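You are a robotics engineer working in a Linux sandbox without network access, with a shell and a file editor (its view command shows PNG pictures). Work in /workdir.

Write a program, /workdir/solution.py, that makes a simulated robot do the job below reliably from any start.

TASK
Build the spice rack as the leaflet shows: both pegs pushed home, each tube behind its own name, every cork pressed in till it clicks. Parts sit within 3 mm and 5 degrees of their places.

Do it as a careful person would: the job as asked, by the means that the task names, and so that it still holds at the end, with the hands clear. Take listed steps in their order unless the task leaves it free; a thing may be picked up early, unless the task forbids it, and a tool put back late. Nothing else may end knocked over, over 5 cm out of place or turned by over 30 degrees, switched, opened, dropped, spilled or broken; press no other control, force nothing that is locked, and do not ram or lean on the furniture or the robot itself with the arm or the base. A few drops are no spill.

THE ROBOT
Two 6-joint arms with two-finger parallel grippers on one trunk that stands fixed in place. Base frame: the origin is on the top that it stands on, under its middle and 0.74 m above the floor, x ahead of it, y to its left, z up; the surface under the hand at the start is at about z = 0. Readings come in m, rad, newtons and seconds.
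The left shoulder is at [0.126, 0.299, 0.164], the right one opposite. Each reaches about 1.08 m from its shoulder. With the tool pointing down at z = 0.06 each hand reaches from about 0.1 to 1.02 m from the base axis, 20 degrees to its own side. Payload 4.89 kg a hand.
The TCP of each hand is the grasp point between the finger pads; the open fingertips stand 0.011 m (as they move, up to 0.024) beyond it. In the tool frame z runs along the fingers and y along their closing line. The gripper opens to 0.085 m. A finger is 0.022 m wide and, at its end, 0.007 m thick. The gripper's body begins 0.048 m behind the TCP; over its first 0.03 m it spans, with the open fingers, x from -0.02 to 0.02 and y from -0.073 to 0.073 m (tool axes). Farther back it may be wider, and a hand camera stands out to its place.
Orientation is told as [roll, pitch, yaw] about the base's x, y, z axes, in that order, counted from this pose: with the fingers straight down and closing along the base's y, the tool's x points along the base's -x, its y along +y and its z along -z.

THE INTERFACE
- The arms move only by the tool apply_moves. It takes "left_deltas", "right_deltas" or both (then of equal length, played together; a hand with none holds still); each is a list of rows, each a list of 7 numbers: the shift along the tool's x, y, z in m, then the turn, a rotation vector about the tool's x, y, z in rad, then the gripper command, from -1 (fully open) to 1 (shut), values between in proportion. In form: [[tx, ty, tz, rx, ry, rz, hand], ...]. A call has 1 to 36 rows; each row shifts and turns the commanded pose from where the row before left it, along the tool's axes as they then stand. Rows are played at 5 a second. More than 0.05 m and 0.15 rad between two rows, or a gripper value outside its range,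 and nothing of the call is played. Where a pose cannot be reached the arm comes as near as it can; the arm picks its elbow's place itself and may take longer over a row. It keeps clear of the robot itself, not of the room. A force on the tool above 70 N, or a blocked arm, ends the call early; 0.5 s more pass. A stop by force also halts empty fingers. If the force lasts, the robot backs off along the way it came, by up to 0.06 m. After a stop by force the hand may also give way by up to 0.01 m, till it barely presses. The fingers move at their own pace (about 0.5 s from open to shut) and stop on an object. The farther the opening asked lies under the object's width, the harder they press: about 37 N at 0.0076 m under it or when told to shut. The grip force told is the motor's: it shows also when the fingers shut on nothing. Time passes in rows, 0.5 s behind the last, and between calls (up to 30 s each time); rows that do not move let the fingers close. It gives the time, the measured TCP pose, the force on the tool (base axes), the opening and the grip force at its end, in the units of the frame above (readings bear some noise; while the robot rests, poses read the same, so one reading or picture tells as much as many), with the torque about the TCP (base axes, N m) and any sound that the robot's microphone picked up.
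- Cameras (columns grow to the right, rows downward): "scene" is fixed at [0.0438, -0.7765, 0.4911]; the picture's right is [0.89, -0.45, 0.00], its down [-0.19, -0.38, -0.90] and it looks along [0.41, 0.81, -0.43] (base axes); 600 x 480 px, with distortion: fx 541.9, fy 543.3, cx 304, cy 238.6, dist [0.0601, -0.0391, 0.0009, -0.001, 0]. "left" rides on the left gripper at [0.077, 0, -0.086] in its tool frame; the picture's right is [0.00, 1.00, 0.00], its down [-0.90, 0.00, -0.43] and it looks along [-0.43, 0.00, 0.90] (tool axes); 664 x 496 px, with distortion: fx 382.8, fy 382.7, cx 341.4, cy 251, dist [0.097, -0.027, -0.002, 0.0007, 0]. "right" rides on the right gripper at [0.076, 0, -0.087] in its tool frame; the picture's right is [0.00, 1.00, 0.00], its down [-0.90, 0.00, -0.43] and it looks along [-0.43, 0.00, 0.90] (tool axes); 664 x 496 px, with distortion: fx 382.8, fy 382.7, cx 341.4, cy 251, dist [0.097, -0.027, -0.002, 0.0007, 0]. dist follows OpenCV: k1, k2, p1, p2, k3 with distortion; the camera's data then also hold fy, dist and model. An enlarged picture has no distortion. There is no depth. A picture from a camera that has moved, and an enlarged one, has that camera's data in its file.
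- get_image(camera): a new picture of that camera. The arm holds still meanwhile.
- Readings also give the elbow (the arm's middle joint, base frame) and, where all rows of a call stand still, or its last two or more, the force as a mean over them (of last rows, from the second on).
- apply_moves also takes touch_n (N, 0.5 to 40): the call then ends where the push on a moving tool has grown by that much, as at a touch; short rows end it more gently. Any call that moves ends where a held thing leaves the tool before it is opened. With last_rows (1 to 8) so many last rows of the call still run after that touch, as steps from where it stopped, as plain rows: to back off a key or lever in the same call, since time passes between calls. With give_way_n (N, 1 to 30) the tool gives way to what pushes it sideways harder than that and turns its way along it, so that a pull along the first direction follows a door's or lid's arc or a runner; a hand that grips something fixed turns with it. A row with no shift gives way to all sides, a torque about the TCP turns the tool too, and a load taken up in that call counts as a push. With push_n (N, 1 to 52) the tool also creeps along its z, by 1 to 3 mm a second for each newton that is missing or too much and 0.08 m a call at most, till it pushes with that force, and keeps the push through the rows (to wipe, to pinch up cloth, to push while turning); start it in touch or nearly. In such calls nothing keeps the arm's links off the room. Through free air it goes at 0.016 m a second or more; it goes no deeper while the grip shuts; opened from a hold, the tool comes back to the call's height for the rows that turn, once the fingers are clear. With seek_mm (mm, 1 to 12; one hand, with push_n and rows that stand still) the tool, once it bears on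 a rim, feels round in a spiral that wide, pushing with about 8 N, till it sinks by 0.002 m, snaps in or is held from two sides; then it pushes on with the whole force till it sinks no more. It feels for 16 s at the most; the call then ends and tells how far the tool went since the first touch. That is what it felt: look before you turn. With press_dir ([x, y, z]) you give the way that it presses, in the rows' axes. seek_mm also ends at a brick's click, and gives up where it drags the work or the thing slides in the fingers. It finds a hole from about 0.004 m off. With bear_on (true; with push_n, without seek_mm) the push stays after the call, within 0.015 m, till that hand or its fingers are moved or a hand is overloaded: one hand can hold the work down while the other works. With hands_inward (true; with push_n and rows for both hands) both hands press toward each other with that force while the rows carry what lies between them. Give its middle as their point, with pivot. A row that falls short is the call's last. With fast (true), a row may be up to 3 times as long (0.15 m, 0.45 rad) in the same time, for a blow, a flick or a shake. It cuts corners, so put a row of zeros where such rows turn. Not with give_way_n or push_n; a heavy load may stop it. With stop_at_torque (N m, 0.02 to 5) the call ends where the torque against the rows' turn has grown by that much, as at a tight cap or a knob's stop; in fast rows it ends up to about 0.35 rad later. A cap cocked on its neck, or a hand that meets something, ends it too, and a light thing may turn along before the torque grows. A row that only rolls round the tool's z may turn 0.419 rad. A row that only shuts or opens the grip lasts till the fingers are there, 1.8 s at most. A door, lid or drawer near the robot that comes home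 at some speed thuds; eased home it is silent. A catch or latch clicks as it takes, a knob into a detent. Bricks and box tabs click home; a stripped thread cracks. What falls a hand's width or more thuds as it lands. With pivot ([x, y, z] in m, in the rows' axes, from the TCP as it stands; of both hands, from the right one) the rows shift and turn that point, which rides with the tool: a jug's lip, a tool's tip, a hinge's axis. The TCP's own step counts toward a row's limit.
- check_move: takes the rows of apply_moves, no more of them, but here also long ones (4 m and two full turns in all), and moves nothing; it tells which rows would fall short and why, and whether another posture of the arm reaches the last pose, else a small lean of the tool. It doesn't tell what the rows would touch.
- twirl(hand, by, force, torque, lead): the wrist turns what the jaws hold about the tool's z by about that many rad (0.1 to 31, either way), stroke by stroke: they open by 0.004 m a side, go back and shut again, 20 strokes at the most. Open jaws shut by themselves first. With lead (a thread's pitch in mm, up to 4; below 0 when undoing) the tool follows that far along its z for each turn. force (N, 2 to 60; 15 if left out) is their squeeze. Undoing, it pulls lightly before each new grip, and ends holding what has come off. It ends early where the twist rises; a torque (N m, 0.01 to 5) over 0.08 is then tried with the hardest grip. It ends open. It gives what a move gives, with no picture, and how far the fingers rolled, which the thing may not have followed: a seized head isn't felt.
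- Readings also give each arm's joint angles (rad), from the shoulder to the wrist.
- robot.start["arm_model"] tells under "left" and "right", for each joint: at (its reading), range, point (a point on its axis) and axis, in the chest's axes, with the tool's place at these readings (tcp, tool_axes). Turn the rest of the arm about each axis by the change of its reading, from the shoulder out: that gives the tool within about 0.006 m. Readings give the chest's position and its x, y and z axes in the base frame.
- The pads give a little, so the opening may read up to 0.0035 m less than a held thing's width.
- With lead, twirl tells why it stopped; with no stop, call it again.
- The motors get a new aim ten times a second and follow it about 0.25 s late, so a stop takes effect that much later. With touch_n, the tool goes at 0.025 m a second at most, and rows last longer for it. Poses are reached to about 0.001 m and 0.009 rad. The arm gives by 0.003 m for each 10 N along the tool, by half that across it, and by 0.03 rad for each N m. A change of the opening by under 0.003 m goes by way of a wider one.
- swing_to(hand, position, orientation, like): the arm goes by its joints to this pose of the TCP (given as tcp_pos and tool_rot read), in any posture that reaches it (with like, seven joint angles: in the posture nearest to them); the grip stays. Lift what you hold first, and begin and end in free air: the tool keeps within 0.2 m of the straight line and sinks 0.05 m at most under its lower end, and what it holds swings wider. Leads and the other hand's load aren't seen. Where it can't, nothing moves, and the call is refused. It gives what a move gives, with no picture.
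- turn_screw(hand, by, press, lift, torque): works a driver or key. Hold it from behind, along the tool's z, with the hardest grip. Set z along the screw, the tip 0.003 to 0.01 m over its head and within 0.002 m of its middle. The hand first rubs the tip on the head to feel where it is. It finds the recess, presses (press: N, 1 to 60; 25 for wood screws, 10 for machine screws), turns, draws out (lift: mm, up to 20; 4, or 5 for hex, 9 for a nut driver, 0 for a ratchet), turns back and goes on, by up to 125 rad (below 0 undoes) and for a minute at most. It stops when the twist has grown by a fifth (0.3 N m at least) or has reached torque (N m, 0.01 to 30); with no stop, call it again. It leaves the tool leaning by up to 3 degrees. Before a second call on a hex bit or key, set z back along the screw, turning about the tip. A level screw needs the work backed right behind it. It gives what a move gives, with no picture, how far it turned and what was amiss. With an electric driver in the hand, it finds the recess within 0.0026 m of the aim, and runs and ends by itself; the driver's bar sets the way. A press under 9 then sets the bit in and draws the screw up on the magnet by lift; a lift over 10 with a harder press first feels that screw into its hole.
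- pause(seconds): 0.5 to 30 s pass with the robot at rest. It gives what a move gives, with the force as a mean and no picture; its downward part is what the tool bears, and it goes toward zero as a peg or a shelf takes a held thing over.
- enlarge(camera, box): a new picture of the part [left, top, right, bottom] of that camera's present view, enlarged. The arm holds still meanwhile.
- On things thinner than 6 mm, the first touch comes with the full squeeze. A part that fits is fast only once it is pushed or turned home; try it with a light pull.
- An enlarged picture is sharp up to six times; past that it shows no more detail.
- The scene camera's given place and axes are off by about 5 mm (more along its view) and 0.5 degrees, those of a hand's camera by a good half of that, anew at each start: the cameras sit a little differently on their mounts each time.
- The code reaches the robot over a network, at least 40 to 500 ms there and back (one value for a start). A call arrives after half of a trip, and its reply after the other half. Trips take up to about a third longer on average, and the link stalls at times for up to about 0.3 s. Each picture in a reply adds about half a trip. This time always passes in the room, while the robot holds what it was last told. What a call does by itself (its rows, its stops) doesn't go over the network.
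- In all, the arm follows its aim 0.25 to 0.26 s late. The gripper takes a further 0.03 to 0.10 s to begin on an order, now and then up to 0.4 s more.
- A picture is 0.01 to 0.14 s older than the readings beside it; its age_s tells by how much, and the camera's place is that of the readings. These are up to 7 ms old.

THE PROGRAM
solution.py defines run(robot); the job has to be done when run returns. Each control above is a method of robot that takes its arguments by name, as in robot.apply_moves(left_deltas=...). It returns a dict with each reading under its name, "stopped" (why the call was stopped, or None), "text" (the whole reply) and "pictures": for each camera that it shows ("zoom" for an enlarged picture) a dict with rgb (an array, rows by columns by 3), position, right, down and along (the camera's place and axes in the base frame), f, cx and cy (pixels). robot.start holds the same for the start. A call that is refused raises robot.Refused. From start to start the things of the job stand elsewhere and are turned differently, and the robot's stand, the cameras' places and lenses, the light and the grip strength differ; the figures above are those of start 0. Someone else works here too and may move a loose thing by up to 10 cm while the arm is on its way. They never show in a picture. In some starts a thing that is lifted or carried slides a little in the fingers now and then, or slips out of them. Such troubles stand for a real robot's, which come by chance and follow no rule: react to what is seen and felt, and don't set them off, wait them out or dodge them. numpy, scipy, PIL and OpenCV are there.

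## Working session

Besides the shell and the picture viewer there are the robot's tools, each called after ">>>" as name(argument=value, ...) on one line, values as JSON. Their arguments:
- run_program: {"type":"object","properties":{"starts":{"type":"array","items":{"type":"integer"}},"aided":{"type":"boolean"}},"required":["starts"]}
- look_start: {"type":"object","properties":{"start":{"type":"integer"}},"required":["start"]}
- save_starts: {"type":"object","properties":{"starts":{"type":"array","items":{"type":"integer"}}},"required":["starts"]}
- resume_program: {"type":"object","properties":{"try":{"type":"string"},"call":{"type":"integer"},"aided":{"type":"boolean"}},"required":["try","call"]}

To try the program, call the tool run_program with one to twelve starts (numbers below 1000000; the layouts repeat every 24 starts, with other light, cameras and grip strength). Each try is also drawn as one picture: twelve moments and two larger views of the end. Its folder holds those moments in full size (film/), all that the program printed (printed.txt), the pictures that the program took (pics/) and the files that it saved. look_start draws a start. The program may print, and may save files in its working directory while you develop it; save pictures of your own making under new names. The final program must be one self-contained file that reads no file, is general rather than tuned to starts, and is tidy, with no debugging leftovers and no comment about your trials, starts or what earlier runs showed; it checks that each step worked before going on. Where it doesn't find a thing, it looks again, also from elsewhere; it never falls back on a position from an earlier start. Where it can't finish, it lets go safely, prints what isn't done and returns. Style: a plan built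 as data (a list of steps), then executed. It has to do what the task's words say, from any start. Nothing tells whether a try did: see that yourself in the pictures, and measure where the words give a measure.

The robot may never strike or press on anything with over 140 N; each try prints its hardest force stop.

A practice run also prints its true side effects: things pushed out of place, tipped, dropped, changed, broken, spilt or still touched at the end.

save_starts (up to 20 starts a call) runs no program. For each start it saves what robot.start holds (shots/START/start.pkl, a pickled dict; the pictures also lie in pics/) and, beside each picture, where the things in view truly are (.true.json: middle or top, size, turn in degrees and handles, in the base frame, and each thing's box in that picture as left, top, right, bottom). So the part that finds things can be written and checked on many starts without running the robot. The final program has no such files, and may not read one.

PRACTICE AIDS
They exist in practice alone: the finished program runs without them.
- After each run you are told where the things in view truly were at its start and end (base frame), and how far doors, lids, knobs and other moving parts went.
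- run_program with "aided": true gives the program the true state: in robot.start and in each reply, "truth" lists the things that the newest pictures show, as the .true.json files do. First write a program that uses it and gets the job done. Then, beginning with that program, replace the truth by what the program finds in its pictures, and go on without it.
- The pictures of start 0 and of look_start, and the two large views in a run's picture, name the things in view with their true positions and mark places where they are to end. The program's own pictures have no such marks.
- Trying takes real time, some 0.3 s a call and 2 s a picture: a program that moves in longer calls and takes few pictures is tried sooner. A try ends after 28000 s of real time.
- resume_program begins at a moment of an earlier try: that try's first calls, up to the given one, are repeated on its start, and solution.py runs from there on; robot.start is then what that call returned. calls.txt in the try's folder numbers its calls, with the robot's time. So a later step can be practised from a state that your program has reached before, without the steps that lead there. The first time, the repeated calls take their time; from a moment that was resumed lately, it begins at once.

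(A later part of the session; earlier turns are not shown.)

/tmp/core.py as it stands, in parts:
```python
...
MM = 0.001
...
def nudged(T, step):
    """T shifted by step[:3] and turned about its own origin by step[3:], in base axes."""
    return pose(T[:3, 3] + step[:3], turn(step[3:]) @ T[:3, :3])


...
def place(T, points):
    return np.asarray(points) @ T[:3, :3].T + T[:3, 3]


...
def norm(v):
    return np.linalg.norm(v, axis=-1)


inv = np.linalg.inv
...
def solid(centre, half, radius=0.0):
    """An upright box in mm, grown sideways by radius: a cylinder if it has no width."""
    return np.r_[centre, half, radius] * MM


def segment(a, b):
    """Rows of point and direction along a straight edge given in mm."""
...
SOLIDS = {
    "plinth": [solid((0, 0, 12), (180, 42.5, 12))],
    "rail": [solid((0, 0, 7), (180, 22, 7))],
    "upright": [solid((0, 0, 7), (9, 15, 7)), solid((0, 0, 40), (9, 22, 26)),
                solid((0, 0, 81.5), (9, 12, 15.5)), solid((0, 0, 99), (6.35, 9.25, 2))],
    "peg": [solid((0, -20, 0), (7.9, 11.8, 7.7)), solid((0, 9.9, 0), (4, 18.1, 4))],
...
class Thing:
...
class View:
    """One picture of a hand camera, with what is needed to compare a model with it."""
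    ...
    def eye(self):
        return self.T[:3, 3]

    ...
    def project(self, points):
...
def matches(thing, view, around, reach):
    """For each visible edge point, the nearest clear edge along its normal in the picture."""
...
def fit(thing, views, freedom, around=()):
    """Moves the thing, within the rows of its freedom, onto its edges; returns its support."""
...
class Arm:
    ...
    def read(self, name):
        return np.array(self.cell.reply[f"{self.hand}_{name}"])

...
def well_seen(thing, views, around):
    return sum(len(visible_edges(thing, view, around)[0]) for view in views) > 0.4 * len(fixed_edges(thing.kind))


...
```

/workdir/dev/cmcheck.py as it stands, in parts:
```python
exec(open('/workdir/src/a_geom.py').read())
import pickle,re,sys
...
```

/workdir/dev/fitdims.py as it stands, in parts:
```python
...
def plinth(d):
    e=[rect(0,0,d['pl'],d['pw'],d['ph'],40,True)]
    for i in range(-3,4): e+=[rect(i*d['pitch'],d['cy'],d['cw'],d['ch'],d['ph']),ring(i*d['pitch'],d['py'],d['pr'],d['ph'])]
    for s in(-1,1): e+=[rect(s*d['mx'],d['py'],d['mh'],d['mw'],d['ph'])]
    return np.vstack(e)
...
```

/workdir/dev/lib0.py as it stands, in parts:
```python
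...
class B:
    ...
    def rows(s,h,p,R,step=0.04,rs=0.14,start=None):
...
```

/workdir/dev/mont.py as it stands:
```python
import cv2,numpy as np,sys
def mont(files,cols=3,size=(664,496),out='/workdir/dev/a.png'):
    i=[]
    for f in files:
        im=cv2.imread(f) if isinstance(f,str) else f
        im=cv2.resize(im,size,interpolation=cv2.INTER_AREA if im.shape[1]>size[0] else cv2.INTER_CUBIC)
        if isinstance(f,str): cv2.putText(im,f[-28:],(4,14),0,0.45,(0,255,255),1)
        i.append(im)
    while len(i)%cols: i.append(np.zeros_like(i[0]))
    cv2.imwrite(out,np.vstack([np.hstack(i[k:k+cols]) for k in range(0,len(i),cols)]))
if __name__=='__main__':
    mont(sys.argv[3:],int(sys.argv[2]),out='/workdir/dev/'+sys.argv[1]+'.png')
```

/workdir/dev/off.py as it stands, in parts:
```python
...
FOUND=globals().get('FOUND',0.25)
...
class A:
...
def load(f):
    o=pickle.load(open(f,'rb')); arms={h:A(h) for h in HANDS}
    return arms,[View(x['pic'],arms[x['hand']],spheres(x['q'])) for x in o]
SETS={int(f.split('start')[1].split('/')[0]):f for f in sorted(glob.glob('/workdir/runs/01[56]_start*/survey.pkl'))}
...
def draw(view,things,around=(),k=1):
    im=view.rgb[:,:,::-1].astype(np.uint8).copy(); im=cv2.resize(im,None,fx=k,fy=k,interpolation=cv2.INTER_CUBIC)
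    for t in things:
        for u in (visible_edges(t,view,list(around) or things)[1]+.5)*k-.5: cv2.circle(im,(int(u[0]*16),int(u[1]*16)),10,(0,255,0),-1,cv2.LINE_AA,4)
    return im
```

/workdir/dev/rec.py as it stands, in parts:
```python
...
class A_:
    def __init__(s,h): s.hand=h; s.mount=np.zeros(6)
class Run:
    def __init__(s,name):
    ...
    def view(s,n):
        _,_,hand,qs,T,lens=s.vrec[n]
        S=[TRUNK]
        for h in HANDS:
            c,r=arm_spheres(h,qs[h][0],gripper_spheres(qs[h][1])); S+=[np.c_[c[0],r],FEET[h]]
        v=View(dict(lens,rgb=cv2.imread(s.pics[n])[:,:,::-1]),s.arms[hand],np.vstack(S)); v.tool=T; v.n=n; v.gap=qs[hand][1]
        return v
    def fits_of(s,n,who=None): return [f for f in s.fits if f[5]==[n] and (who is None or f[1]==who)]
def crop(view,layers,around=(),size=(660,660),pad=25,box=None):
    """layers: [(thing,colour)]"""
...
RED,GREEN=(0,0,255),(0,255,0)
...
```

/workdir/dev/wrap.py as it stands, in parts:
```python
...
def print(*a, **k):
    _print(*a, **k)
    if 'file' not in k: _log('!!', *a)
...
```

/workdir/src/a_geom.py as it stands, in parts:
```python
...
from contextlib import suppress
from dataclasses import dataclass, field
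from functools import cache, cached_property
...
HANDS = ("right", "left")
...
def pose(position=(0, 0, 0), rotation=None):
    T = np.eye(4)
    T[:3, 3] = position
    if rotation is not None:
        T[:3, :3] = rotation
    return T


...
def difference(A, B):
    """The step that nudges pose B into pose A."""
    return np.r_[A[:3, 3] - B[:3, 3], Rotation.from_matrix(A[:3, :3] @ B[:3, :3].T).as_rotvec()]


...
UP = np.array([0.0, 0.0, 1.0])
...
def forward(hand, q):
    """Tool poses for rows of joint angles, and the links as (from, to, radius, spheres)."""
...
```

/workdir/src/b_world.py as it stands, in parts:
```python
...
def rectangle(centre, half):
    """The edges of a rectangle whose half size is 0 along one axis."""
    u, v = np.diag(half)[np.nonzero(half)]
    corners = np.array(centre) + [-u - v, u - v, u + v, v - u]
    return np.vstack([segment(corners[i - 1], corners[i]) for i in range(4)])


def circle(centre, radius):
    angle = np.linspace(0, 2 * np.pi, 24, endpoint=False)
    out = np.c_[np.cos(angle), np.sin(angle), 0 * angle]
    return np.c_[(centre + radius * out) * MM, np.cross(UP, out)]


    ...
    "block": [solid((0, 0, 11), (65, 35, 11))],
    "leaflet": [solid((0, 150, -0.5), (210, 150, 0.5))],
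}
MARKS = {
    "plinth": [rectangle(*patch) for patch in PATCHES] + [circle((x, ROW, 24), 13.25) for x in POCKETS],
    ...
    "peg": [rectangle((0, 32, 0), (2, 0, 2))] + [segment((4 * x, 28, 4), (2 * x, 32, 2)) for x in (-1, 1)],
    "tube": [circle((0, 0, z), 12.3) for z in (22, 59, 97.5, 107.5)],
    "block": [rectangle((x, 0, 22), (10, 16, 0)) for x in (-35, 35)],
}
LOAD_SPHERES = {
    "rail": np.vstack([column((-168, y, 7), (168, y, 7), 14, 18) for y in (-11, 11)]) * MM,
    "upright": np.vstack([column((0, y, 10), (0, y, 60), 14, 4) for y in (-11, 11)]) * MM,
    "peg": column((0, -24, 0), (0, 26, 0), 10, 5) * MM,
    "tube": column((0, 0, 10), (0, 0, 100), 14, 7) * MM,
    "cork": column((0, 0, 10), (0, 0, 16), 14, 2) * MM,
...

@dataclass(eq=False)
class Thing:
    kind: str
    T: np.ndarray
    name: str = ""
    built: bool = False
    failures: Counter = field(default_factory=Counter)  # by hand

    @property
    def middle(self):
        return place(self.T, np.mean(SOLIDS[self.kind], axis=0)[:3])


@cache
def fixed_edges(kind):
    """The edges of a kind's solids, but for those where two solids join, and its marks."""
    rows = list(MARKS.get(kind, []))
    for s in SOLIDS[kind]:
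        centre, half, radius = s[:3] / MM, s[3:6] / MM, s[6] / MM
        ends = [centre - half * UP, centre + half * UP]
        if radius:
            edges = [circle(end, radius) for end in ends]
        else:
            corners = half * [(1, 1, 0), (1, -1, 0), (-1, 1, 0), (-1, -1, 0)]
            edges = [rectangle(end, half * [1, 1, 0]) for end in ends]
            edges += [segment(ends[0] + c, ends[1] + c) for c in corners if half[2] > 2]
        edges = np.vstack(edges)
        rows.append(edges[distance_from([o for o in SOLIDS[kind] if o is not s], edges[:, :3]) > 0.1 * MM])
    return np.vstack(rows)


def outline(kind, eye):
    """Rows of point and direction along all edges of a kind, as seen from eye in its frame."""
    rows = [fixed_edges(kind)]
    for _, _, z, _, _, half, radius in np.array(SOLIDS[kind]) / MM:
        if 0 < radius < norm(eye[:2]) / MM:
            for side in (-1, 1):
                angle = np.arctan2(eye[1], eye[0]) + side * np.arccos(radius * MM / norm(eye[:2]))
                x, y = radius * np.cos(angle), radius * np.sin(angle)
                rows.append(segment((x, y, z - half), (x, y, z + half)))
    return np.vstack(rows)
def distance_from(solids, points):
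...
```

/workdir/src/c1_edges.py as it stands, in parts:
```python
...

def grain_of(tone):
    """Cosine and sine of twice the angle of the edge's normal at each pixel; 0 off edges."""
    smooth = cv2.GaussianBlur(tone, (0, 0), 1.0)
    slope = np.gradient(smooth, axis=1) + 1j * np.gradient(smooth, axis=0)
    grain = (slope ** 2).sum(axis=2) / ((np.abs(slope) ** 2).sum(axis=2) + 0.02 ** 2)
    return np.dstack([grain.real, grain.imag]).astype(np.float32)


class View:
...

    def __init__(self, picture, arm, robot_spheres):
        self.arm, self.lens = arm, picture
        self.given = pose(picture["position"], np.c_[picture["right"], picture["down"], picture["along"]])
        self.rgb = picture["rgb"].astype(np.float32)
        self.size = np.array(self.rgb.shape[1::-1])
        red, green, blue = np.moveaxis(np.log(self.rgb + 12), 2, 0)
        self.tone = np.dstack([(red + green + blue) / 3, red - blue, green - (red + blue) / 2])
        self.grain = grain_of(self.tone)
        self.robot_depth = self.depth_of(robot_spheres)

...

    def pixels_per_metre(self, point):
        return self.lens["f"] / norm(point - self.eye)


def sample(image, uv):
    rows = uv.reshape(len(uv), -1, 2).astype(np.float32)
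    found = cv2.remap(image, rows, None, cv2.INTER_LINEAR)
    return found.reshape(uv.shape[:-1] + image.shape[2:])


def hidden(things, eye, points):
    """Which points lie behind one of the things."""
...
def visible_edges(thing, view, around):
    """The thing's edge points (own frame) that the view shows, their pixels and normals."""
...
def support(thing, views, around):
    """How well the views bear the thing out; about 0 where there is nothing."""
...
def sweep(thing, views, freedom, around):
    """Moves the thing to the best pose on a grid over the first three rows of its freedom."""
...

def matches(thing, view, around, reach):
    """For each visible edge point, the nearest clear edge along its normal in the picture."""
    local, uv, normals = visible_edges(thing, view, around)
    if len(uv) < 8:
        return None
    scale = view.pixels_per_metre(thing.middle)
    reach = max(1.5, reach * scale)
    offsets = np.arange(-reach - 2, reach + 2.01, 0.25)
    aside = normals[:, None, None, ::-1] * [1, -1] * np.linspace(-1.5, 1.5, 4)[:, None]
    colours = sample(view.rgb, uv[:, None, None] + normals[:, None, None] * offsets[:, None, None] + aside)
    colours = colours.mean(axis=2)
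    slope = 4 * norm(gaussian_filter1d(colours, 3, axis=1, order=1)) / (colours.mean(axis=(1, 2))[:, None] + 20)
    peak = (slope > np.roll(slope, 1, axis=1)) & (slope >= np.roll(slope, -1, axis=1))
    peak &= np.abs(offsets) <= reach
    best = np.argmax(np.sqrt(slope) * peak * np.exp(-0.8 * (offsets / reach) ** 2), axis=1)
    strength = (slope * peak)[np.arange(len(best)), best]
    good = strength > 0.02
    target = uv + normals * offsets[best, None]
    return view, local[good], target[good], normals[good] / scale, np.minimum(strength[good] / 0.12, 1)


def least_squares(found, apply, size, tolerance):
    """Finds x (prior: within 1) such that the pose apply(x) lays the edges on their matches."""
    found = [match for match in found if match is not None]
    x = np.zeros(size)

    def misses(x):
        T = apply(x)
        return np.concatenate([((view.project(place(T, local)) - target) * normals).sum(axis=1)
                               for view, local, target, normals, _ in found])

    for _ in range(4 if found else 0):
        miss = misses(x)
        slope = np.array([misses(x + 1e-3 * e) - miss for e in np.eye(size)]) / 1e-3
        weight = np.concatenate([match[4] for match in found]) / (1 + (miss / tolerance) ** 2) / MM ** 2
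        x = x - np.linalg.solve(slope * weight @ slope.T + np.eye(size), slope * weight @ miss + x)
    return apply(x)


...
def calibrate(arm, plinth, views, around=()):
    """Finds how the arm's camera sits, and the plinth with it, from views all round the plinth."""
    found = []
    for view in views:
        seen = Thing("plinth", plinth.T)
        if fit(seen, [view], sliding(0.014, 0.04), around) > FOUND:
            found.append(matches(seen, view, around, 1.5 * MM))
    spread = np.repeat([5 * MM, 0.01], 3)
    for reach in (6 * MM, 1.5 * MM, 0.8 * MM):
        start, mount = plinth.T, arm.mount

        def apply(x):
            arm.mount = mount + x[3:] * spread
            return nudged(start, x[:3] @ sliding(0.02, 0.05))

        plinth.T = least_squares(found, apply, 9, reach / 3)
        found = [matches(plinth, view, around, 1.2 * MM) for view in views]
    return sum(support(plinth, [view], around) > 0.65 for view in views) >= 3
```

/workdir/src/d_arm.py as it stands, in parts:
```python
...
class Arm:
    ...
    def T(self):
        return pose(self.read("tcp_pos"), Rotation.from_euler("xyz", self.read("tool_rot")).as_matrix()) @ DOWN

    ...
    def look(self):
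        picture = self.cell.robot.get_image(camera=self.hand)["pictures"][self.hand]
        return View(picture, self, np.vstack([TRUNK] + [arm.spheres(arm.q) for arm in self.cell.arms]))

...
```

View /workdir/dev/a.png

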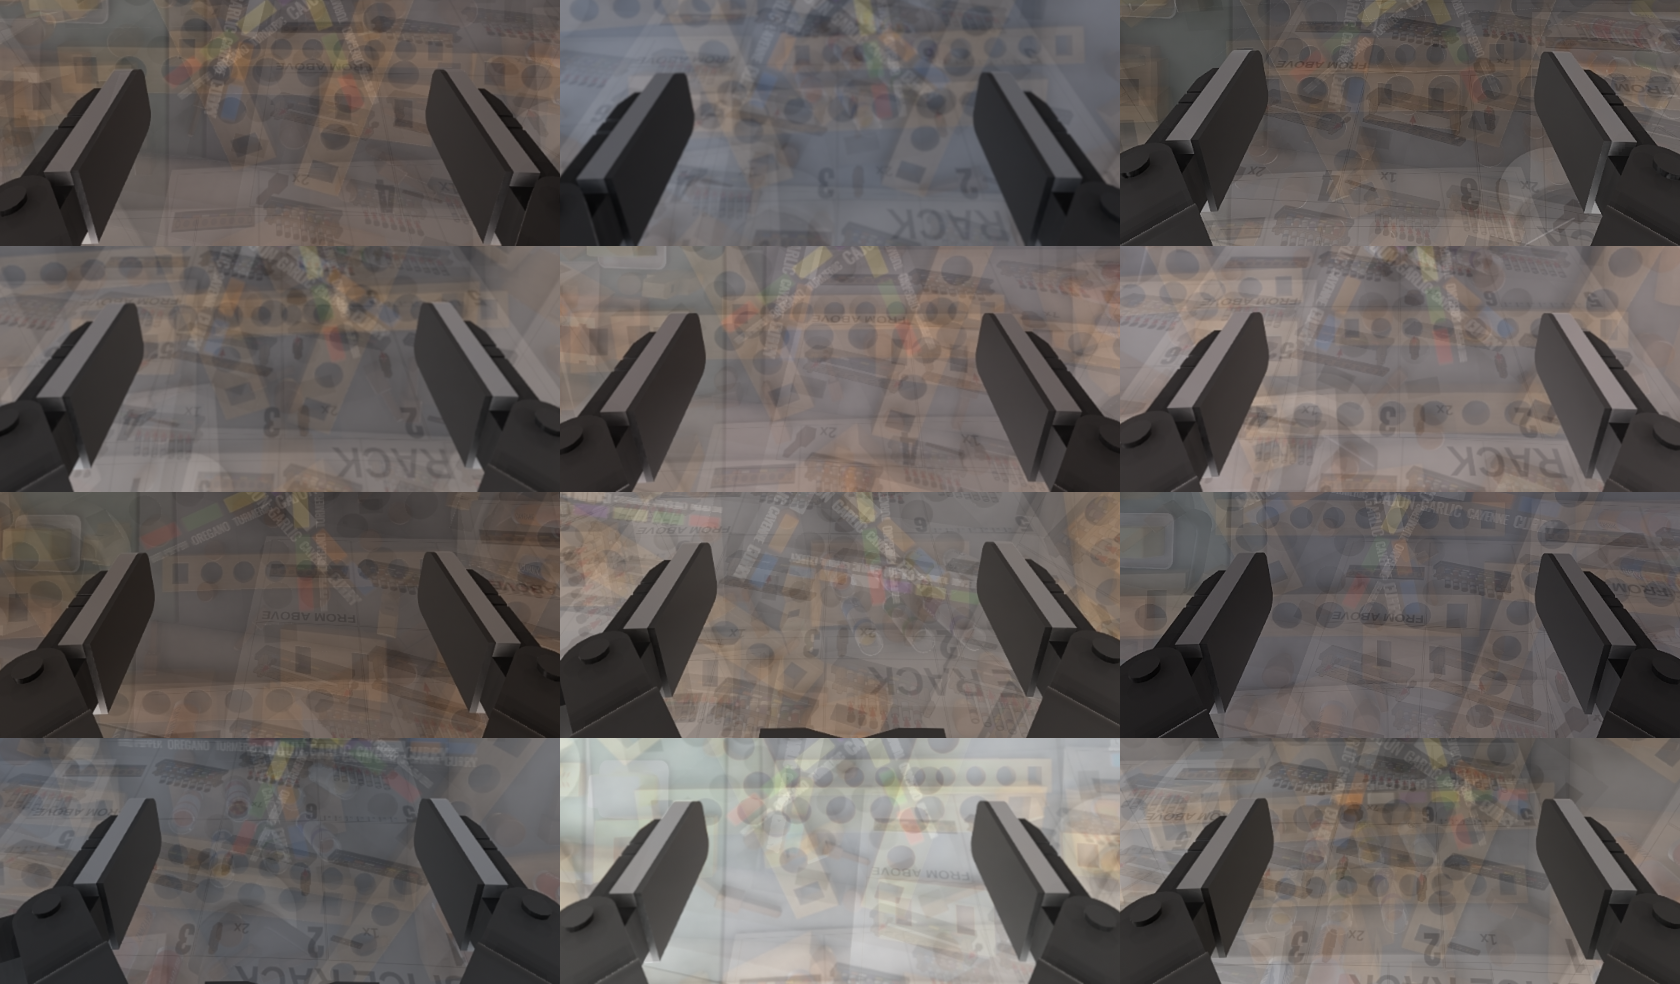

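```bash
cd /workdir; cat > /tmp/t12.py <<'EOF'
import sys; sys.path.insert(0,'/workdir/dev')
from off import *
from scipy.optimize import least_squares as lsq
M=pickle.load(open('/tmp/means.pkl','rb')); MO=pickle.load(open('/workdir/dev/mounts.pkl','rb'))
SOLIDS['pads']=[solid((0,0,-5),(0.01,0.01,0.01))]
def edges(g):
    yi,yo,tip,tip2,rear,xw=g; E=[]
    for s in (-1,1):
        E+=[segment((-xw,s*42.5,tip-4),(-xw,s*42.5,tip-32)),segment((-8,s*42.5,tip),(8,s*42.5,tip)),
            segment((xw,s*(yi),tip2),(xw,s*(yo),tip2)),segment((xw,s*yi,7),(xw,s*yi,-25)),segment((xw,s*yo,7),(xw,s*yo,-25)),segment((xw,s*yi,rear),(xw,s*yo,rear))]
    return E
g=np.array([44,49.5,11,10,-26,11.])
def setg(g):
    global fixed_edges
    E=np.vstack(edges(g)); base=globals().setdefault('_fe',fixed_edges)
    fixed_edges=lambda k:E if k=='pads' else base(k)
    return E
E=setg(g); V=[]
for s,h,pic in M:
    a=A(h); v=View(pic,a,np.zeros((0,4))); t=Thing('pads',np.eye(4))
    fit(t,[v],np.diag([.008,.008,.008,0,0,0])[[0,1,2]]); V.append((s,h,v,t))
for it in range(3):
    E=setg(g); data=[]
    for s,h,v,t in V:
        sc=fit(t,[v],np.diag([.002,.002,.002,.005,.005,.005])); m=matches(t,v,[],0.6*MM)
        idx=[np.argmin(norm(E[:,:3]-p)) for p in m[1]]; data.append((sc,v,t,idx,m))
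    def res(x):
        P=np.vstack(edges(x[:6]))[:,:3] if len(np.vstack(edges(x[:6])))==len(E) else E[:,:3]; out=[]
        for i,(sc,v,t,idx,m) in enumerate(data):
            d=x[6+6*i:12+6*i]; T=nudged(t.T,d*1e-3)
            out+=[((v.project(place(T,P[idx]))-m[2])*m[3]).sum(1)*1e3*m[4]/0.1]
            C=inv(v.given)@inv(T)@v.given; out+=[C[:3,3]/0.003*3,Rotation.from_matrix(C[:3,:3]).as_rotvec()/0.004*3]
        return np.concatenate(out)
    r=lsq(res,np.r_[g,np.zeros(6*len(data))],loss='soft_l1',f_scale=2,max_nfev=6); g=r.x[:6]
    for i,d in enumerate(data): d[2].T=nudged(d[2].T,r.x[6+6*i:12+6*i]*1e-3)
    print(g,np.median(np.abs(r.fun))*0.1,np.array([d[0] for d in data]).min(),np.mean([d[0] for d in data]))
C=np.array([(lambda C:np.r_[C[:3,3],Rotation.from_matrix(C[:3,:3]).as_rotvec()])(inv(v.given)@inv(t.T)@v.given) for s,h,v,t in V])*1e3
old=np.array([MO[s][h] for s,h,v,t in V])*1e3
print('pads',C.mean(0),C.std(0)); print('old',old.mean(0),old.std(0)); print('diff',(C-old).mean(0),(C-old).std(0))
setg(g)
mont([draw(v,[t],k=3)[850:1450,300:1700] for s,h,v,t in V[2:4]],1,(1400,600))
EOF
time python3 /tmp/t12.py
```

```text
[ 44.    49.5   23.37  10.   -26.    13.  ] 0.924081938270723 0.16537449393599432 0.3463240311285896
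[ 44.    49.5   37.12  10.   -26.    10.07] 0.9179252596660121 0.16457972916691563 0.34772757815168126
[  8.09  49.5   46.32  10.   -26.   -61.02] 0.6608639155829766 0.1642981194554067 0.3450168596650725
pads [ 0.34 -2.74 -0.25 -0.08 -0.04 -0.09] [5.11 4.44 5.42 0.02 0.11 0.25]
old [ 0.06  0.03 -0.62 -0.79  0.6   0.44] [1.5  1.77 3.07 2.91 2.7  2.74]
diff [ 0.28 -2.78  0.36  0.71 -0.65 -0.53] [5.16 4.85 6.15 2.91 2.73 2.81]
real	0m21.381s
user	0m22.104s
sys	0m0.542s
```

View /workdir/dev/a.png

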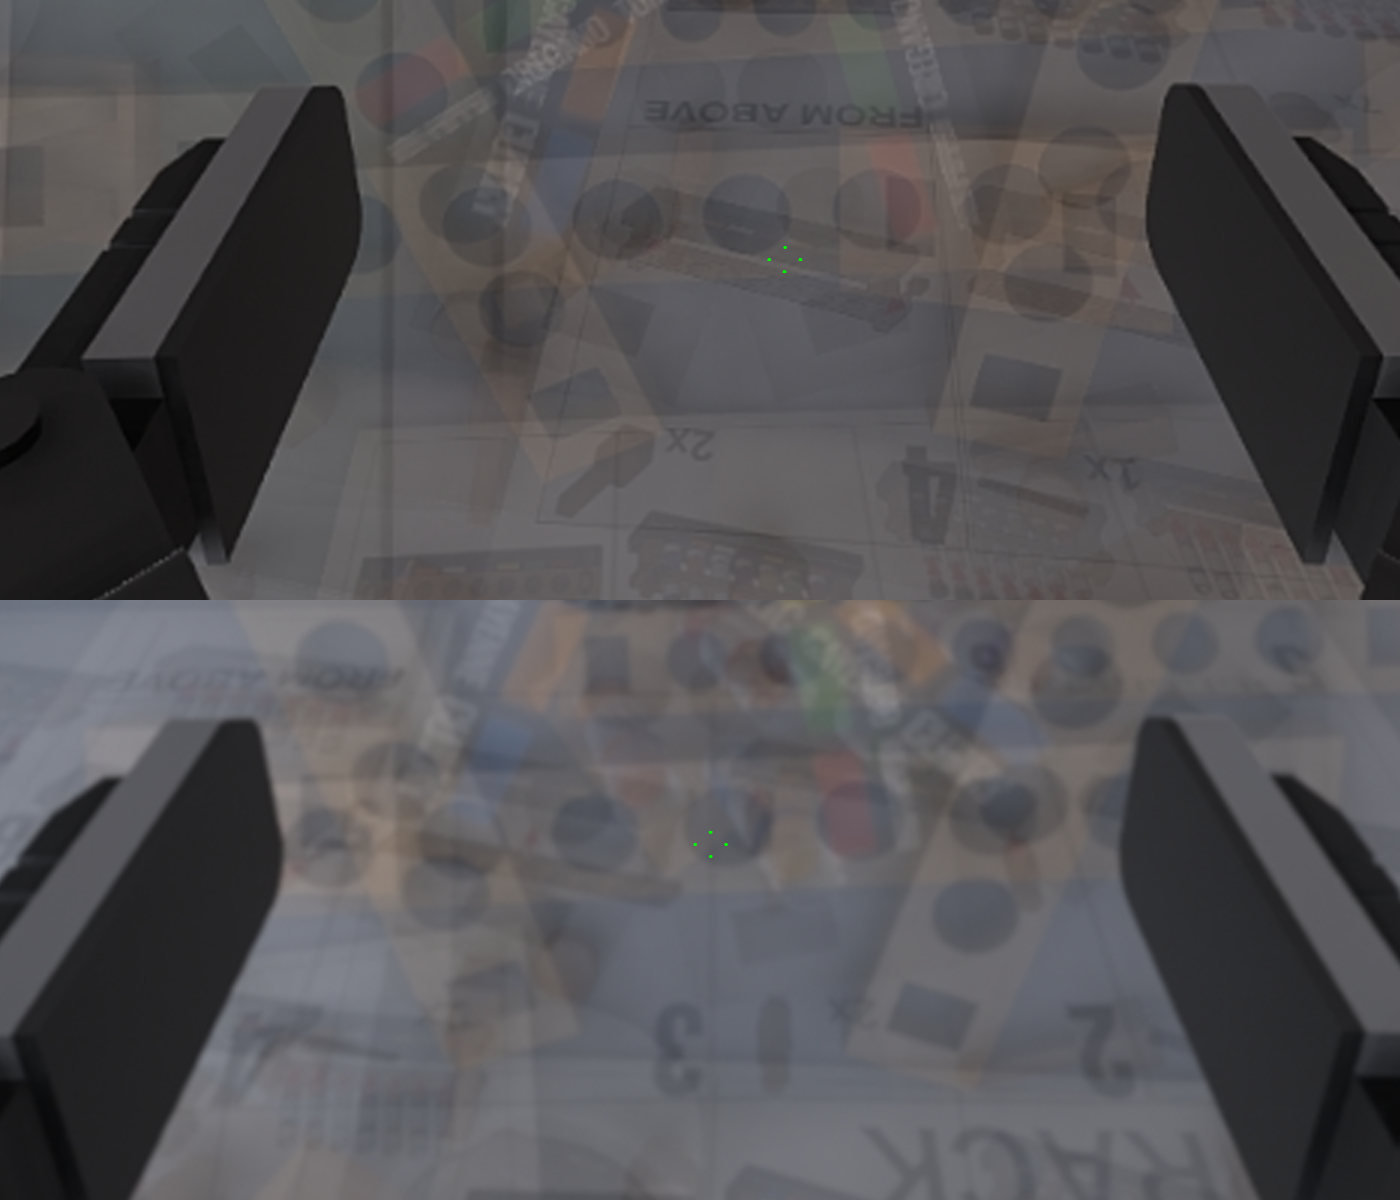

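```bash
cd /workdir; python3 - <<'EOF'
s=open('/tmp/t12.py').read()
s=s.replace('''    global fixed_edges
    E=np.vstack(edges(g)); base=globals().setdefault('_fe',fixed_edges)
    fixed_edges=lambda k:E if k=='pads' else base(k)''','''    import off
    E=np.vstack(edges(g)); off.fixed_edges=lambda k:E if k=='pads' else fixed_edges(k)''')
open('/tmp/t12.py','w').write(s)
EOF
time python3 /tmp/t12.py
```

```text
[ 44.25  49.35  11.18  10.19 -25.87  10.76] 0.03347710323813081 0.7673040174775448 0.8083814027221197
[ 44.09  49.17  11.2    9.95 -26.07  10.88] 0.02779186984079335 0.79050086417388 0.8233160319621303
[ 44.11  49.2   11.15  10.09 -26.08  10.87] 0.028140393506796202 0.7954193340919037 0.830034256582735
pads [-0.32  0.01  0.14  0.07  0.78  0.34] [1.7  2.17 3.12 1.31 1.68 2.2 ]
old [ 0.06  0.03 -0.62 -0.79  0.6   0.44] [1.5  1.77 3.07 2.91 2.7  2.74]
diff [-0.38 -0.03  0.75  0.87  0.18 -0.1 ] [0.66 0.96 0.31 1.99 1.42 1.61]
real	0m24.764s
user	0m26.261s
sys	0m0.488s
```

View /workdir/dev/a.png

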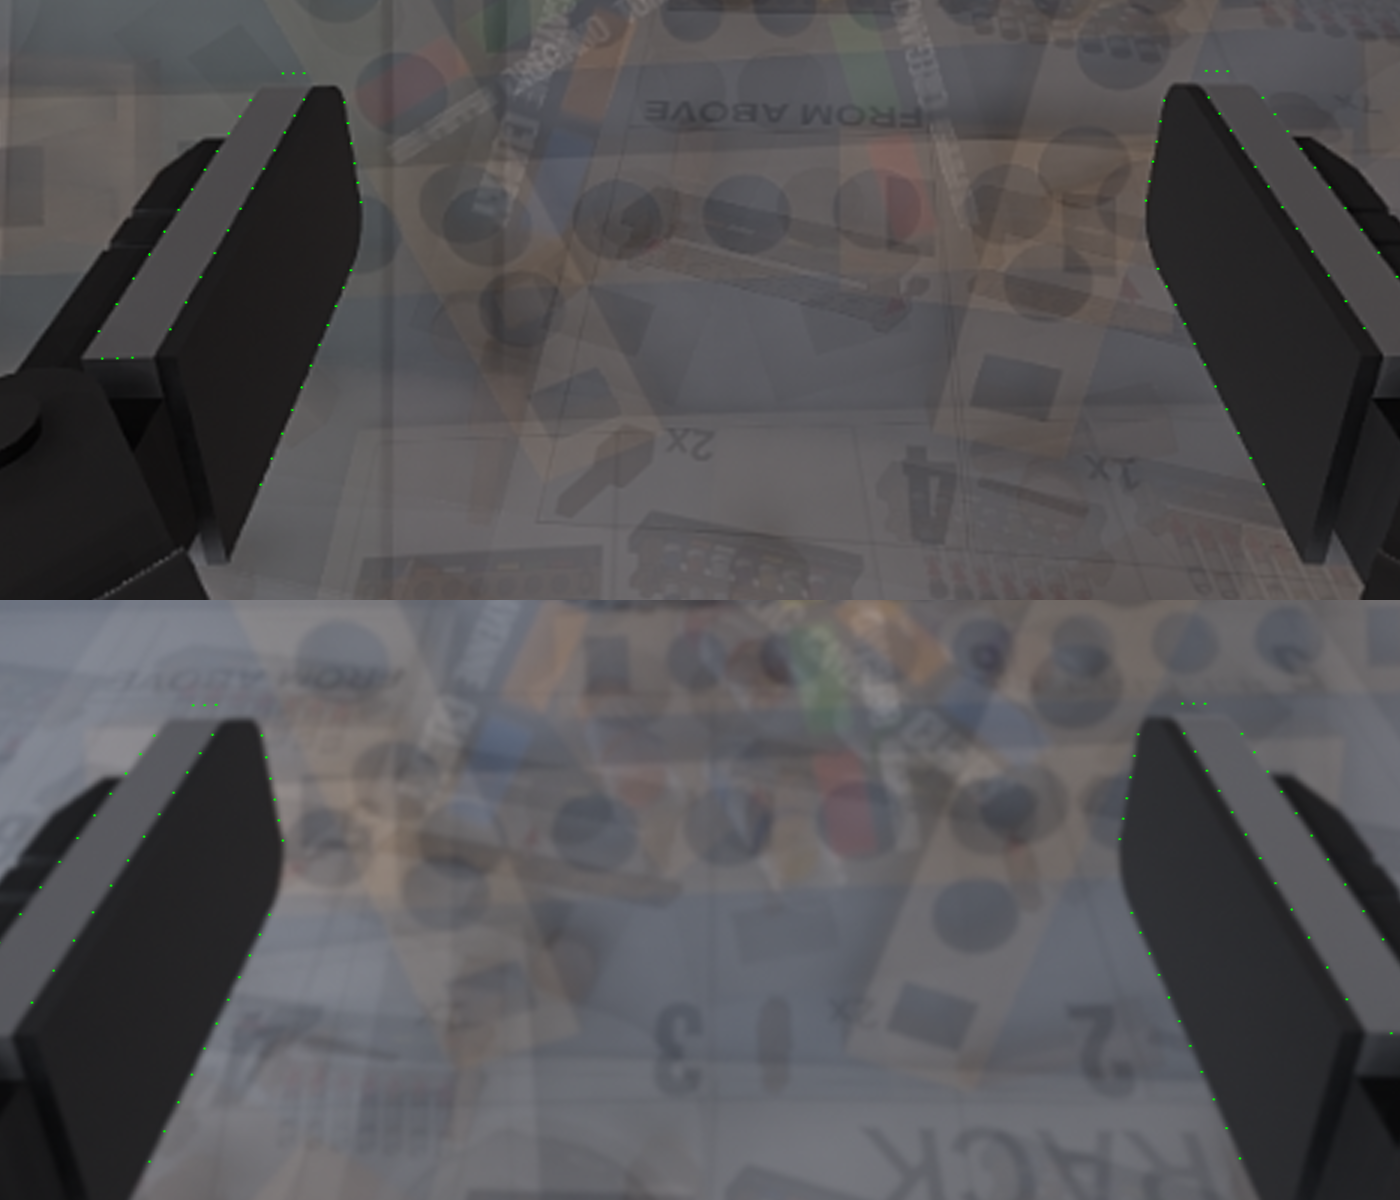

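```bash
cd /workdir; sed -i 's/g=np.array(\[44,49.5,11,10,-26,11.\])/g=np.array([44.1,49.2,11.1,8.2,-26,10.9])/; s/for it in range(3)/for it in range(2)/' /tmp/t12.py; python3 /tmp/t12.py
```

```text
[ 44.06  49.14  11.23   8.05 -26.07  10.9 ] 0.030959347887756745 0.8274960639557375 0.8637892957903018
[ 44.06  49.15  11.17   8.   -26.13  10.9 ] 0.027502504439572386 0.8324362032394974 0.866572621395533
pads [-0.31  0.03  0.16  0.13  0.7   0.46] [1.69 2.14 3.12 2.01 1.83 2.34]
old [ 0.06  0.03 -0.62 -0.79  0.6   0.44] [1.5  1.77 3.07 2.91 2.7  2.74]
diff [-0.36  0.    0.78  0.92  0.1   0.02] [0.65 0.93 0.31 1.87 1.23 1.53]
```

```bash
cd /workdir; python3 - <<'EOF'
p='src/b_world.py'; s=open(p).read()
s=s.replace('''    "leaflet": [solid((0, 150, -0.5), (210, 150, 0.5))],
}''','''    "leaflet": [solid((0, 150, -0.5), (210, 150, 0.5))],
    "pads": [solid((0, y, -7.5), (10.9, 3.3, 18.6)) for y in (-45.8, 45.8)],
}''')
s=s.replace('''    "tube": [circle((0, 0, z), 12.3) for z in (22, 59, 97.5, 107.5)],
''','''    "tube": [circle((0, 0, z), r) for z, r in ((0, 12.3), (22, 12.3), (59, 12.3), (97.5, 12.3), (107.5, 12.3), (130, 12.3))],
    "cork": [circle((0, 0, z), r) for z, r in ((0, 9.5), (12, 13.15), (25, 13.15))],
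''')
s=s.replace('''for x in (-35, 35)],
}''','''for x in (-35, 35)],
    "pads": [segment(*np.multiply(ends, (1, side, 1))) for side in (-1, 1) for ends in (
        ((-10.9, 42.5, 7), (-10.9, 42.5, -21)), ((-8, 42.5, 11.2), (8, 42.5, 11.2)),
        ((10.9, 44.05, 7), (10.9, 44.05, -25)), ((10.9, 44, 8), (10.9, 49, 8)),
        ((10.9, 49.15, 7), (10.9, 49.15, -25)), ((10.9, 44, -26.1), (10.9, 49, -26.1)))],
}
ROUNDED = ("tube", "cork", "pads")  # these have no edges but their marks''')
a=s.index('    for s in SOLIDS[kind]:\n        centre, half, radius'); b=s.index('    return np.vstack(rows)\n\n\ndef outline')
s=s[:a]+'''    for s in [] if kind in ROUNDED else SOLIDS[kind]:
        centre, half = s[:3] / MM, s[3:6] / MM
        ends = [centre - half * UP, centre + half * UP]
        corners = half * [(1, 1, 0), (1, -1, 0), (-1, 1, 0), (-1, -1, 0)]
        edges = np.vstack([rectangle(end, half * [1, 1, 0]) for end in ends]
                          + [segment(ends[0] + c, ends[1] + c) for c in corners if half[2] > 2])
        rows.append(edges[distance_from([o for o in SOLIDS[kind] if o is not s], edges[:, :3]) > 0.1 * MM])
'''+s[b:]
open(p,'w').write(s)

p='src/c1_edges.py'; s=open(p).read()
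s=s.replace('''    def __init__(self, picture, arm, robot_spheres):
        self.arm, self.lens = arm, picture
''','''    def __init__(self, picture, arm, tool, robot_spheres):
        self.arm, self.tool, self.lens = arm, tool, picture
''')
s=s.replace('''    def pixels_per_metre(self, point):
        return self.lens["f"] / norm(point - self.eye)
''','''    def pixels_per_metre(self, point):
        return self.lens["f"] / norm(point - self.eye)


def finger_view(views):
    """The mean of an arm's views, set in its tool frame: only the fingers stay sharp in it."""
    axes = (inv(views[0].tool) @ views[0].given)[:3].T
    picture = dict(views[0].lens, rgb=np.mean([view.rgb for view in views], axis=0))
    picture.update(zip(("right", "down", "along", "position"), axes))
    return View(picture, views[0].arm, pose(), np.zeros((0, 4)))
''')
a=s.index('def matches('); 
s=s[:a]+'''@dataclass
class Matches:
    """Edge points of a thing (own frame), and the pixels at which a view shows those edges."""
    thing: Thing
    view: View
    points: np.ndarray
    pixels: np.ndarray
    normals: np.ndarray  # metres per pixel
    weights: np.ndarray

    def misses(self):
        return ((self.view.project(place(self.thing.T, self.points)) - self.pixels) * self.normals).sum(axis=1)


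def matches(thing, view, around, reach):
    """For each visible edge point, the nearest clear edge along its normal in the picture."""
    local, uv, normals = visible_edges(thing, view, around)
    if len(uv) < 8:
        return []
    scale = view.pixels_per_metre(thing.middle)
    reach = max(1.5, reach * scale)
    offsets = np.arange(-reach - 2, reach + 2.01, 0.25)
    aside = normals[:, None, None, ::-1] * [1, -1] * np.linspace(-1.5, 1.5, 4)[:, None]
    colours = sample(view.rgb, uv[:, None, None] + normals[:, None, None] * offsets[:, None, None] + aside)
    colours = colours.mean(axis=2)
    slope = 4 * norm(gaussian_filter1d(colours, 3, axis=1, order=1)) / (colours.mean(axis=(1, 2))[:, None] + 20)
    peak = (slope > np.roll(slope, 1, axis=1)) & (slope >= np.roll(slope, -1, axis=1))
    peak &= np.abs(offsets) <= reach
    best = np.argmax(np.sqrt(slope) * peak * np.exp(-0.8 * (offsets / reach) ** 2), axis=1)
    strength = (slope * peak)[np.arange(len(best)), best]
    good = strength > 0.02
    pixels = uv + normals * offsets[best, None]
    return [Matches(thing, view, local[good], pixels[good], normals[good] / scale, np.minimum(strength[good] / 0.12, 1))]


def least_squares(found, apply, size, tolerance):
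    """Calls apply(x) with the x (prior: within 1) that lays the edges on their matches."""
    x = np.zeros(size)

    def misses(x):
        apply(x)
        return np.concatenate([match.misses() for match in found])

    for _ in range(4 if found else 0):
        miss = misses(x)
        slope = np.array([misses(x + 1e-3 * e) - miss for e in np.eye(size)]) / 1e-3
        weight = np.concatenate([match.weights for match in found]) / (1 + (miss / tolerance) ** 2) / MM ** 2
        x = x - np.linalg.solve(slope * weight @ slope.T + np.eye(size), slope * weight @ miss + x)
    apply(x)


def fit(thing, views, freedom, around=()):
    """Moves the thing, within the rows of its freedom, onto its edges; returns its support."""
    around = [t for t in around if norm(t.middle - thing.middle) < 0.4]
    sweep(thing, views, freedom, around)
    for reach in (2 * MM, 1.2 * MM, 0.8 * MM):
        found, start = [match for view in views for match in matches(thing, view, around, reach)], thing.T
        least_squares(found, lambda x: setattr(thing, "T", nudged(start, x @ freedom)), len(freedom), reach / 3)
    return support(thing, views, around)


def sliding(distance, angle):
    """The freedom of a thing that lies on the table."""
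    return np.diag([distance, distance, 0, 0, 0, angle])[[0, 1, 5]]


def calibrate(arm, plinth, views):
    """Finds how the arm's camera sits, from its open fingers and from views all round the plinth."""
    pads, fingers = Thing("pads", pose()), finger_view(views)
    if fit(pads, [fingers], np.diag([0.009] * 3 + [0.005] * 3)) < FOUND:
        return False
    near = [replace(match, thing=Thing("pads", pose()), weights=PAD_WEIGHT * match.weights)
            for match in matches(pads, fingers, [], 0.6 * MM)]
    far, spread = [], np.repeat([5 * MM, 0.01], 3)
    for view in views:
        seen = Thing("plinth", plinth.T)
        if fit(seen, [view], sliding(0.014, 0.04)) > FOUND:
            far += [replace(match, thing=plinth) for match in matches(seen, view, [], 1.5 * MM)]
    for reach in (6 * MM, 1.5 * MM, 0.8 * MM):
        start, mount = plinth.T, arm.mount

        def apply(x):
            plinth.T, arm.mount = nudged(start, x[:3] @ sliding(0.02, 0.05)), mount + x[3:] * spread

        least_squares(near + far, apply, 9, reach / 3)
        far = [match for view in views for match in matches(plinth, view, [], 1.2 * MM)]
    return sum(support(plinth, [view], []) > 0.65 for view in views) >= 3
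'''
s=s.replace('''def grain_of(tone):''','''PAD_WEIGHT = 30


def grain_of(tone):''')
open(p,'w').write(s)
p='src/a_geom.py'; s=open(p).read(); s=s.replace('import dataclass, field','import dataclass, field, replace'); open(p,'w').write(s)
p='src/d_arm.py'; s=open(p).read(); s=s.replace('View(picture, self, np','View(picture, self, self.T, np'); open(p,'w').write(s)
p='dev/rec.py'; s=open(p).read(); s=s.replace('s.arms[hand],np.vstack(S)); v.tool=T;','s.arms[hand],T,np.vstack(S));'); open(p,'w').write(s)
p='dev/off.py'; s=open(p).read(); s=s.replace("arms[x['hand']],spheres","arms[x['hand']],forward(x['hand'],x['q'][x['hand']])[0][0],spheres"); open(p,'w').write(s)
EOF
cat > /tmp/t13.py <<'EOF'
import sys; sys.path.insert(0,'/workdir/dev')
import rec
from rec import *
res={}
for name in ('018_start0','018_start1','018_start2'):
    r=Run(name); P0=[T for k,T,n,b in r.states[0][3] if k=='plinth'][0]
    V=[r.view(n) for n in range(16)]
    late=[(r.view(f[5][0]),f) for f in r.fits if f[1]=='follow_rack' and len(f[5])==1][::3]
    for h in HANDS:
        arm=r.arms[h]; old=arm.mount.copy(); own=[v for v in V if v.arm is arm]
        for mode in ('old','all','circle'):
            pl=Thing('plinth',P0)
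            if mode!='old':
                arm.mount=np.zeros(6); vs=[v for v in own if well_seen(pl,[v],[])] if mode=='all' else own[4:]
                ok=calibrate(arm,pl,vs)
            else: fit(pl,own,sliding(.004,.01))
            sc=[]
            for v in own[4:]:
                t=Thing('plinth',pl.T); fit(t,[v],sliding(.004,.01)); sc.append(difference(t.T,pl.T)[:2]*1e3)
            D=[]
            for v,f in late:
                if v.arm is arm:
                    t=Thing('plinth',pl.T); around=[Thing(k,T) for k,T in f[8] if k!='plinth']+([Thing('rail',f[4])] if f[2]=='rail' else [])
                    if fit(t,[v],sliding(.003,.004),around)>0.65:
                        p=place(inv(pl.T),v.tool[:3,3])*[1,0,0]; D.append((place(t.T,p)-place(pl.T,p))@v.tool[:3,:3]*1e3)
            D=np.array(D).reshape(-1,3)
            print(name[-1],h,mode,arm.mount*1e3,pl.T[:2,3]*1e3,'scat',np.abs(sc).max().round(2),'late',len(D),D.mean(0)[:2],D.std(0)[:2])
            res[name,h,mode]=arm.mount.copy()
pickle.dump(res,open('/tmp/newmounts.pkl','wb'))
EOF
time python3 /tmp/t13.py 2>&1 | grep -v -i warn
```

```text
0 right old [-1.62 -0.81  2.59 -0.09 -1.77  1.74] [290.73 101.3 ] scat 0.11 late 1 [0.34 0.07] [0. 0.]
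0 right all [-0.69 -1.4   2.95 -1.63 -3.85 -0.63] [290.66 101.23] scat 0.24 late 1 [0.76 0.38] [0. 0.]
0 right circle [-1.51 -1.49  2.99 -2.06 -1.95  1.31] [290.72 101.3 ] scat 0.09 late 1 [ 0.55 -0.01] [0. 0.]
0 left old [-0.42  3.56 -0.86 -1.39  1.57  1.23] [289.35 102.44] scat 0.17 late 19 [-0.11  0.06] [0.14 0.16]
0 left all [-1.3   5.47  0.03  3.36  3.42  1.75] [289.24 102.46] scat 0.67 late 19 [-0.79 -0.21] [0.26 0.2 ]
0 left circle [ 1.69  3.25 -0.11 -2.24 -5.51  5.47] [289.4  102.33] scat 0.11 late 19 [-0.09  0.56] [0.24 0.29]
1 right old [-2.9   0.66 -3.56  2.58  0.69  2.1 ] [234.92 108.63] scat 0.14 late 4 [ 0.21 -0.08] [0.18 0.12]
1 right all [-3.58  1.21 -2.92  4.04  2.41  2.73] [234.95 108.71] scat 0.24 late 4 [ 0.01 -0.31] [0.14 0.07]
1 right circle [-2.22  2.06 -2.83  7.05 -1.49  2.22] [234.95 108.62] scat 0.14 late 4 [-0.03 -0.02] [0.14 0.14]
1 left old [ 2.43 -2.44  5.4  -3.41  2.14  0.82] [236.73 108.38] scat 0.14 late 9 [0.14 0.04] [0.24 0.18]
1 left all [ 1.27 -3.28  6.14 -5.51  5.02  1.81] [236.71 108.51] scat 0.37 late 6 [ 0.08 -0.15] [0.25 0.16]
1 left circle [ 0.86 -0.67  6.25  2.44  7.24 -1.5 ] [236.76 108.36] scat 0.1 late 6 [-0.33 -0.33] [0.34 0.16]
2 right old [ 2.3   2.14 -0.71  5.61 -5.41  0.73] [287.49  13.22] scat 0.13 late 3 [0.1  0.29] [0.17 0.05]
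2 right all [ 2.36  2.9  -0.37  7.59 -5.6   1.19] [287.48  13.25] scat 0.28 late 3 [-0.1   0.24] [0.17 0.04]
2 right circle [ 3.41  1.39 -0.45  3.36 -9.09  3.33] [287.49  13.24] scat 0.16 late 3 [0.04 0.33] [0.21 0.06]
2 left old [ 2.26 -1.52  1.64  0.61 -2.34  0.8 ] [288.44  14.94] scat 0.13 late 11 [-0.24  0.04] [0.21 0.1 ]
2 left all [ 0.05 -1.46  2.24  1.24  3.71  1.07] [288.4  15.1] scat 0.37 late 8 [-0.32 -0.48] [0.19 0.26]
2 left circle [ 3.41  0.39  2.81  6.93 -6.18  2.78] [288.48  14.93] scat 0.16 late 11 [-0.46  0.3 ] [0.31 0.25]
real	0m38.971s
user	0m34.903s
sys	0m2.579s
```

```bash
cd /workdir; cp src/c1_edges.py dev/c1_with_pads.py.txt; cp src/b_world.py dev/b_with_pads.py.txt; python3 - <<'EOF'
import re
p='src/b_world.py'; s=open(p).read()
s=s.replace('''    "pads": [solid((0, y, -7.5), (10.9, 3.3, 18.6)) for y in (-45.8, 45.8)],\n''','')
a=s.index('    "pads": [segment'); b=s.index('LOAD_SPHERES')
s=s[:a]+'}\nROUND = ("tube", "cork")  # their rims are rounded, and are given as marks\n'+s[b:]
s=s.replace('kind in ROUNDED','kind in ROUND')
open(p,'w').write(s)
p='src/c1_edges.py'; s=open(p).read()
s=s.replace('PAD_WEIGHT = 30\n\n\n','')
a=s.index('def finger_view'); b=s.index('def sample'); s=s[:a]+s[b:]
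a=s.index('    """Finds how the arm\'s camera sits'); b=s.index('    for view in views:\n        seen')
s=s[:a]+'''    """Finds how the arm's camera sits, and the plinth with it, from views all round the plinth."""
    found, spread = [], np.repeat([5 * MM, 0.01], 3)
'''+s[b:]
s=s.replace('far += [','found += [').replace('near + far,','found,').replace('        far = [match','        found = [match')
s=s.replace('''picture, arm, tool, robot_spheres):
        self.arm, self.tool, self.lens = arm, tool, picture''','''picture, arm, robot_spheres):
        self.arm, self.lens = arm, picture''')
open(p,'w').write(s)
p='src/d_arm.py'; s=open(p).read(); s=s.replace('View(picture, self, self.T, np','View(picture, self, np'); open(p,'w').write(s)
p='dev/rec.py'; s=open(p).read(); s=s.replace('s.arms[hand],T,np.vstack(S));','s.arms[hand],np.vstack(S)); v.tool=T;'); open(p,'w').write(s)
p='dev/off.py'; s=open(p).read(); s=s.replace("arms[x['hand']],forward(x['hand'],x['q'][x['hand']])[0][0],spheres","arms[x['hand']],spheres"); open(p,'w').write(s)
EOF
cat > /tmp/t14.py <<'EOF'
import sys; sys.path.insert(0,'/workdir/dev')
import rec
from rec import *
# unwrapped radial profiles: for circles at given z, the mean gradient as a function of the radius and angle
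ims=[]
for name,n,kind,box in (('018_start0',34,'tube',(300,150,400,250)),('018_start0',37,'tube',(300,150,400,250)),('018_start2',37,'tube',(300,150,400,250))):
    r=Run(name); v=r.view(n); f=r.fits_of(n,'measure_hold')[0]; t=Thing(kind,f[4]); c=v.project(place(t.T,(0,0,0.008)))
    ims.append(crop(v,[(t,GREEN)],box=(c[0]-40,c[1]-40,c[0]+40,c[1]+40)))
for name,n in (('018_start0',73),('018_start1',77),('018_start2',88)):
    r=Run(name); v=r.view(n); f=r.fits_of(n,'pick')[0]; ims.append(crop(v,[(Thing('cork',f[4]),GREEN)],pad=10))
mont(ims,3,(660,660))
EOF
python3 /tmp/t14.py
```

```text
(no output)
```

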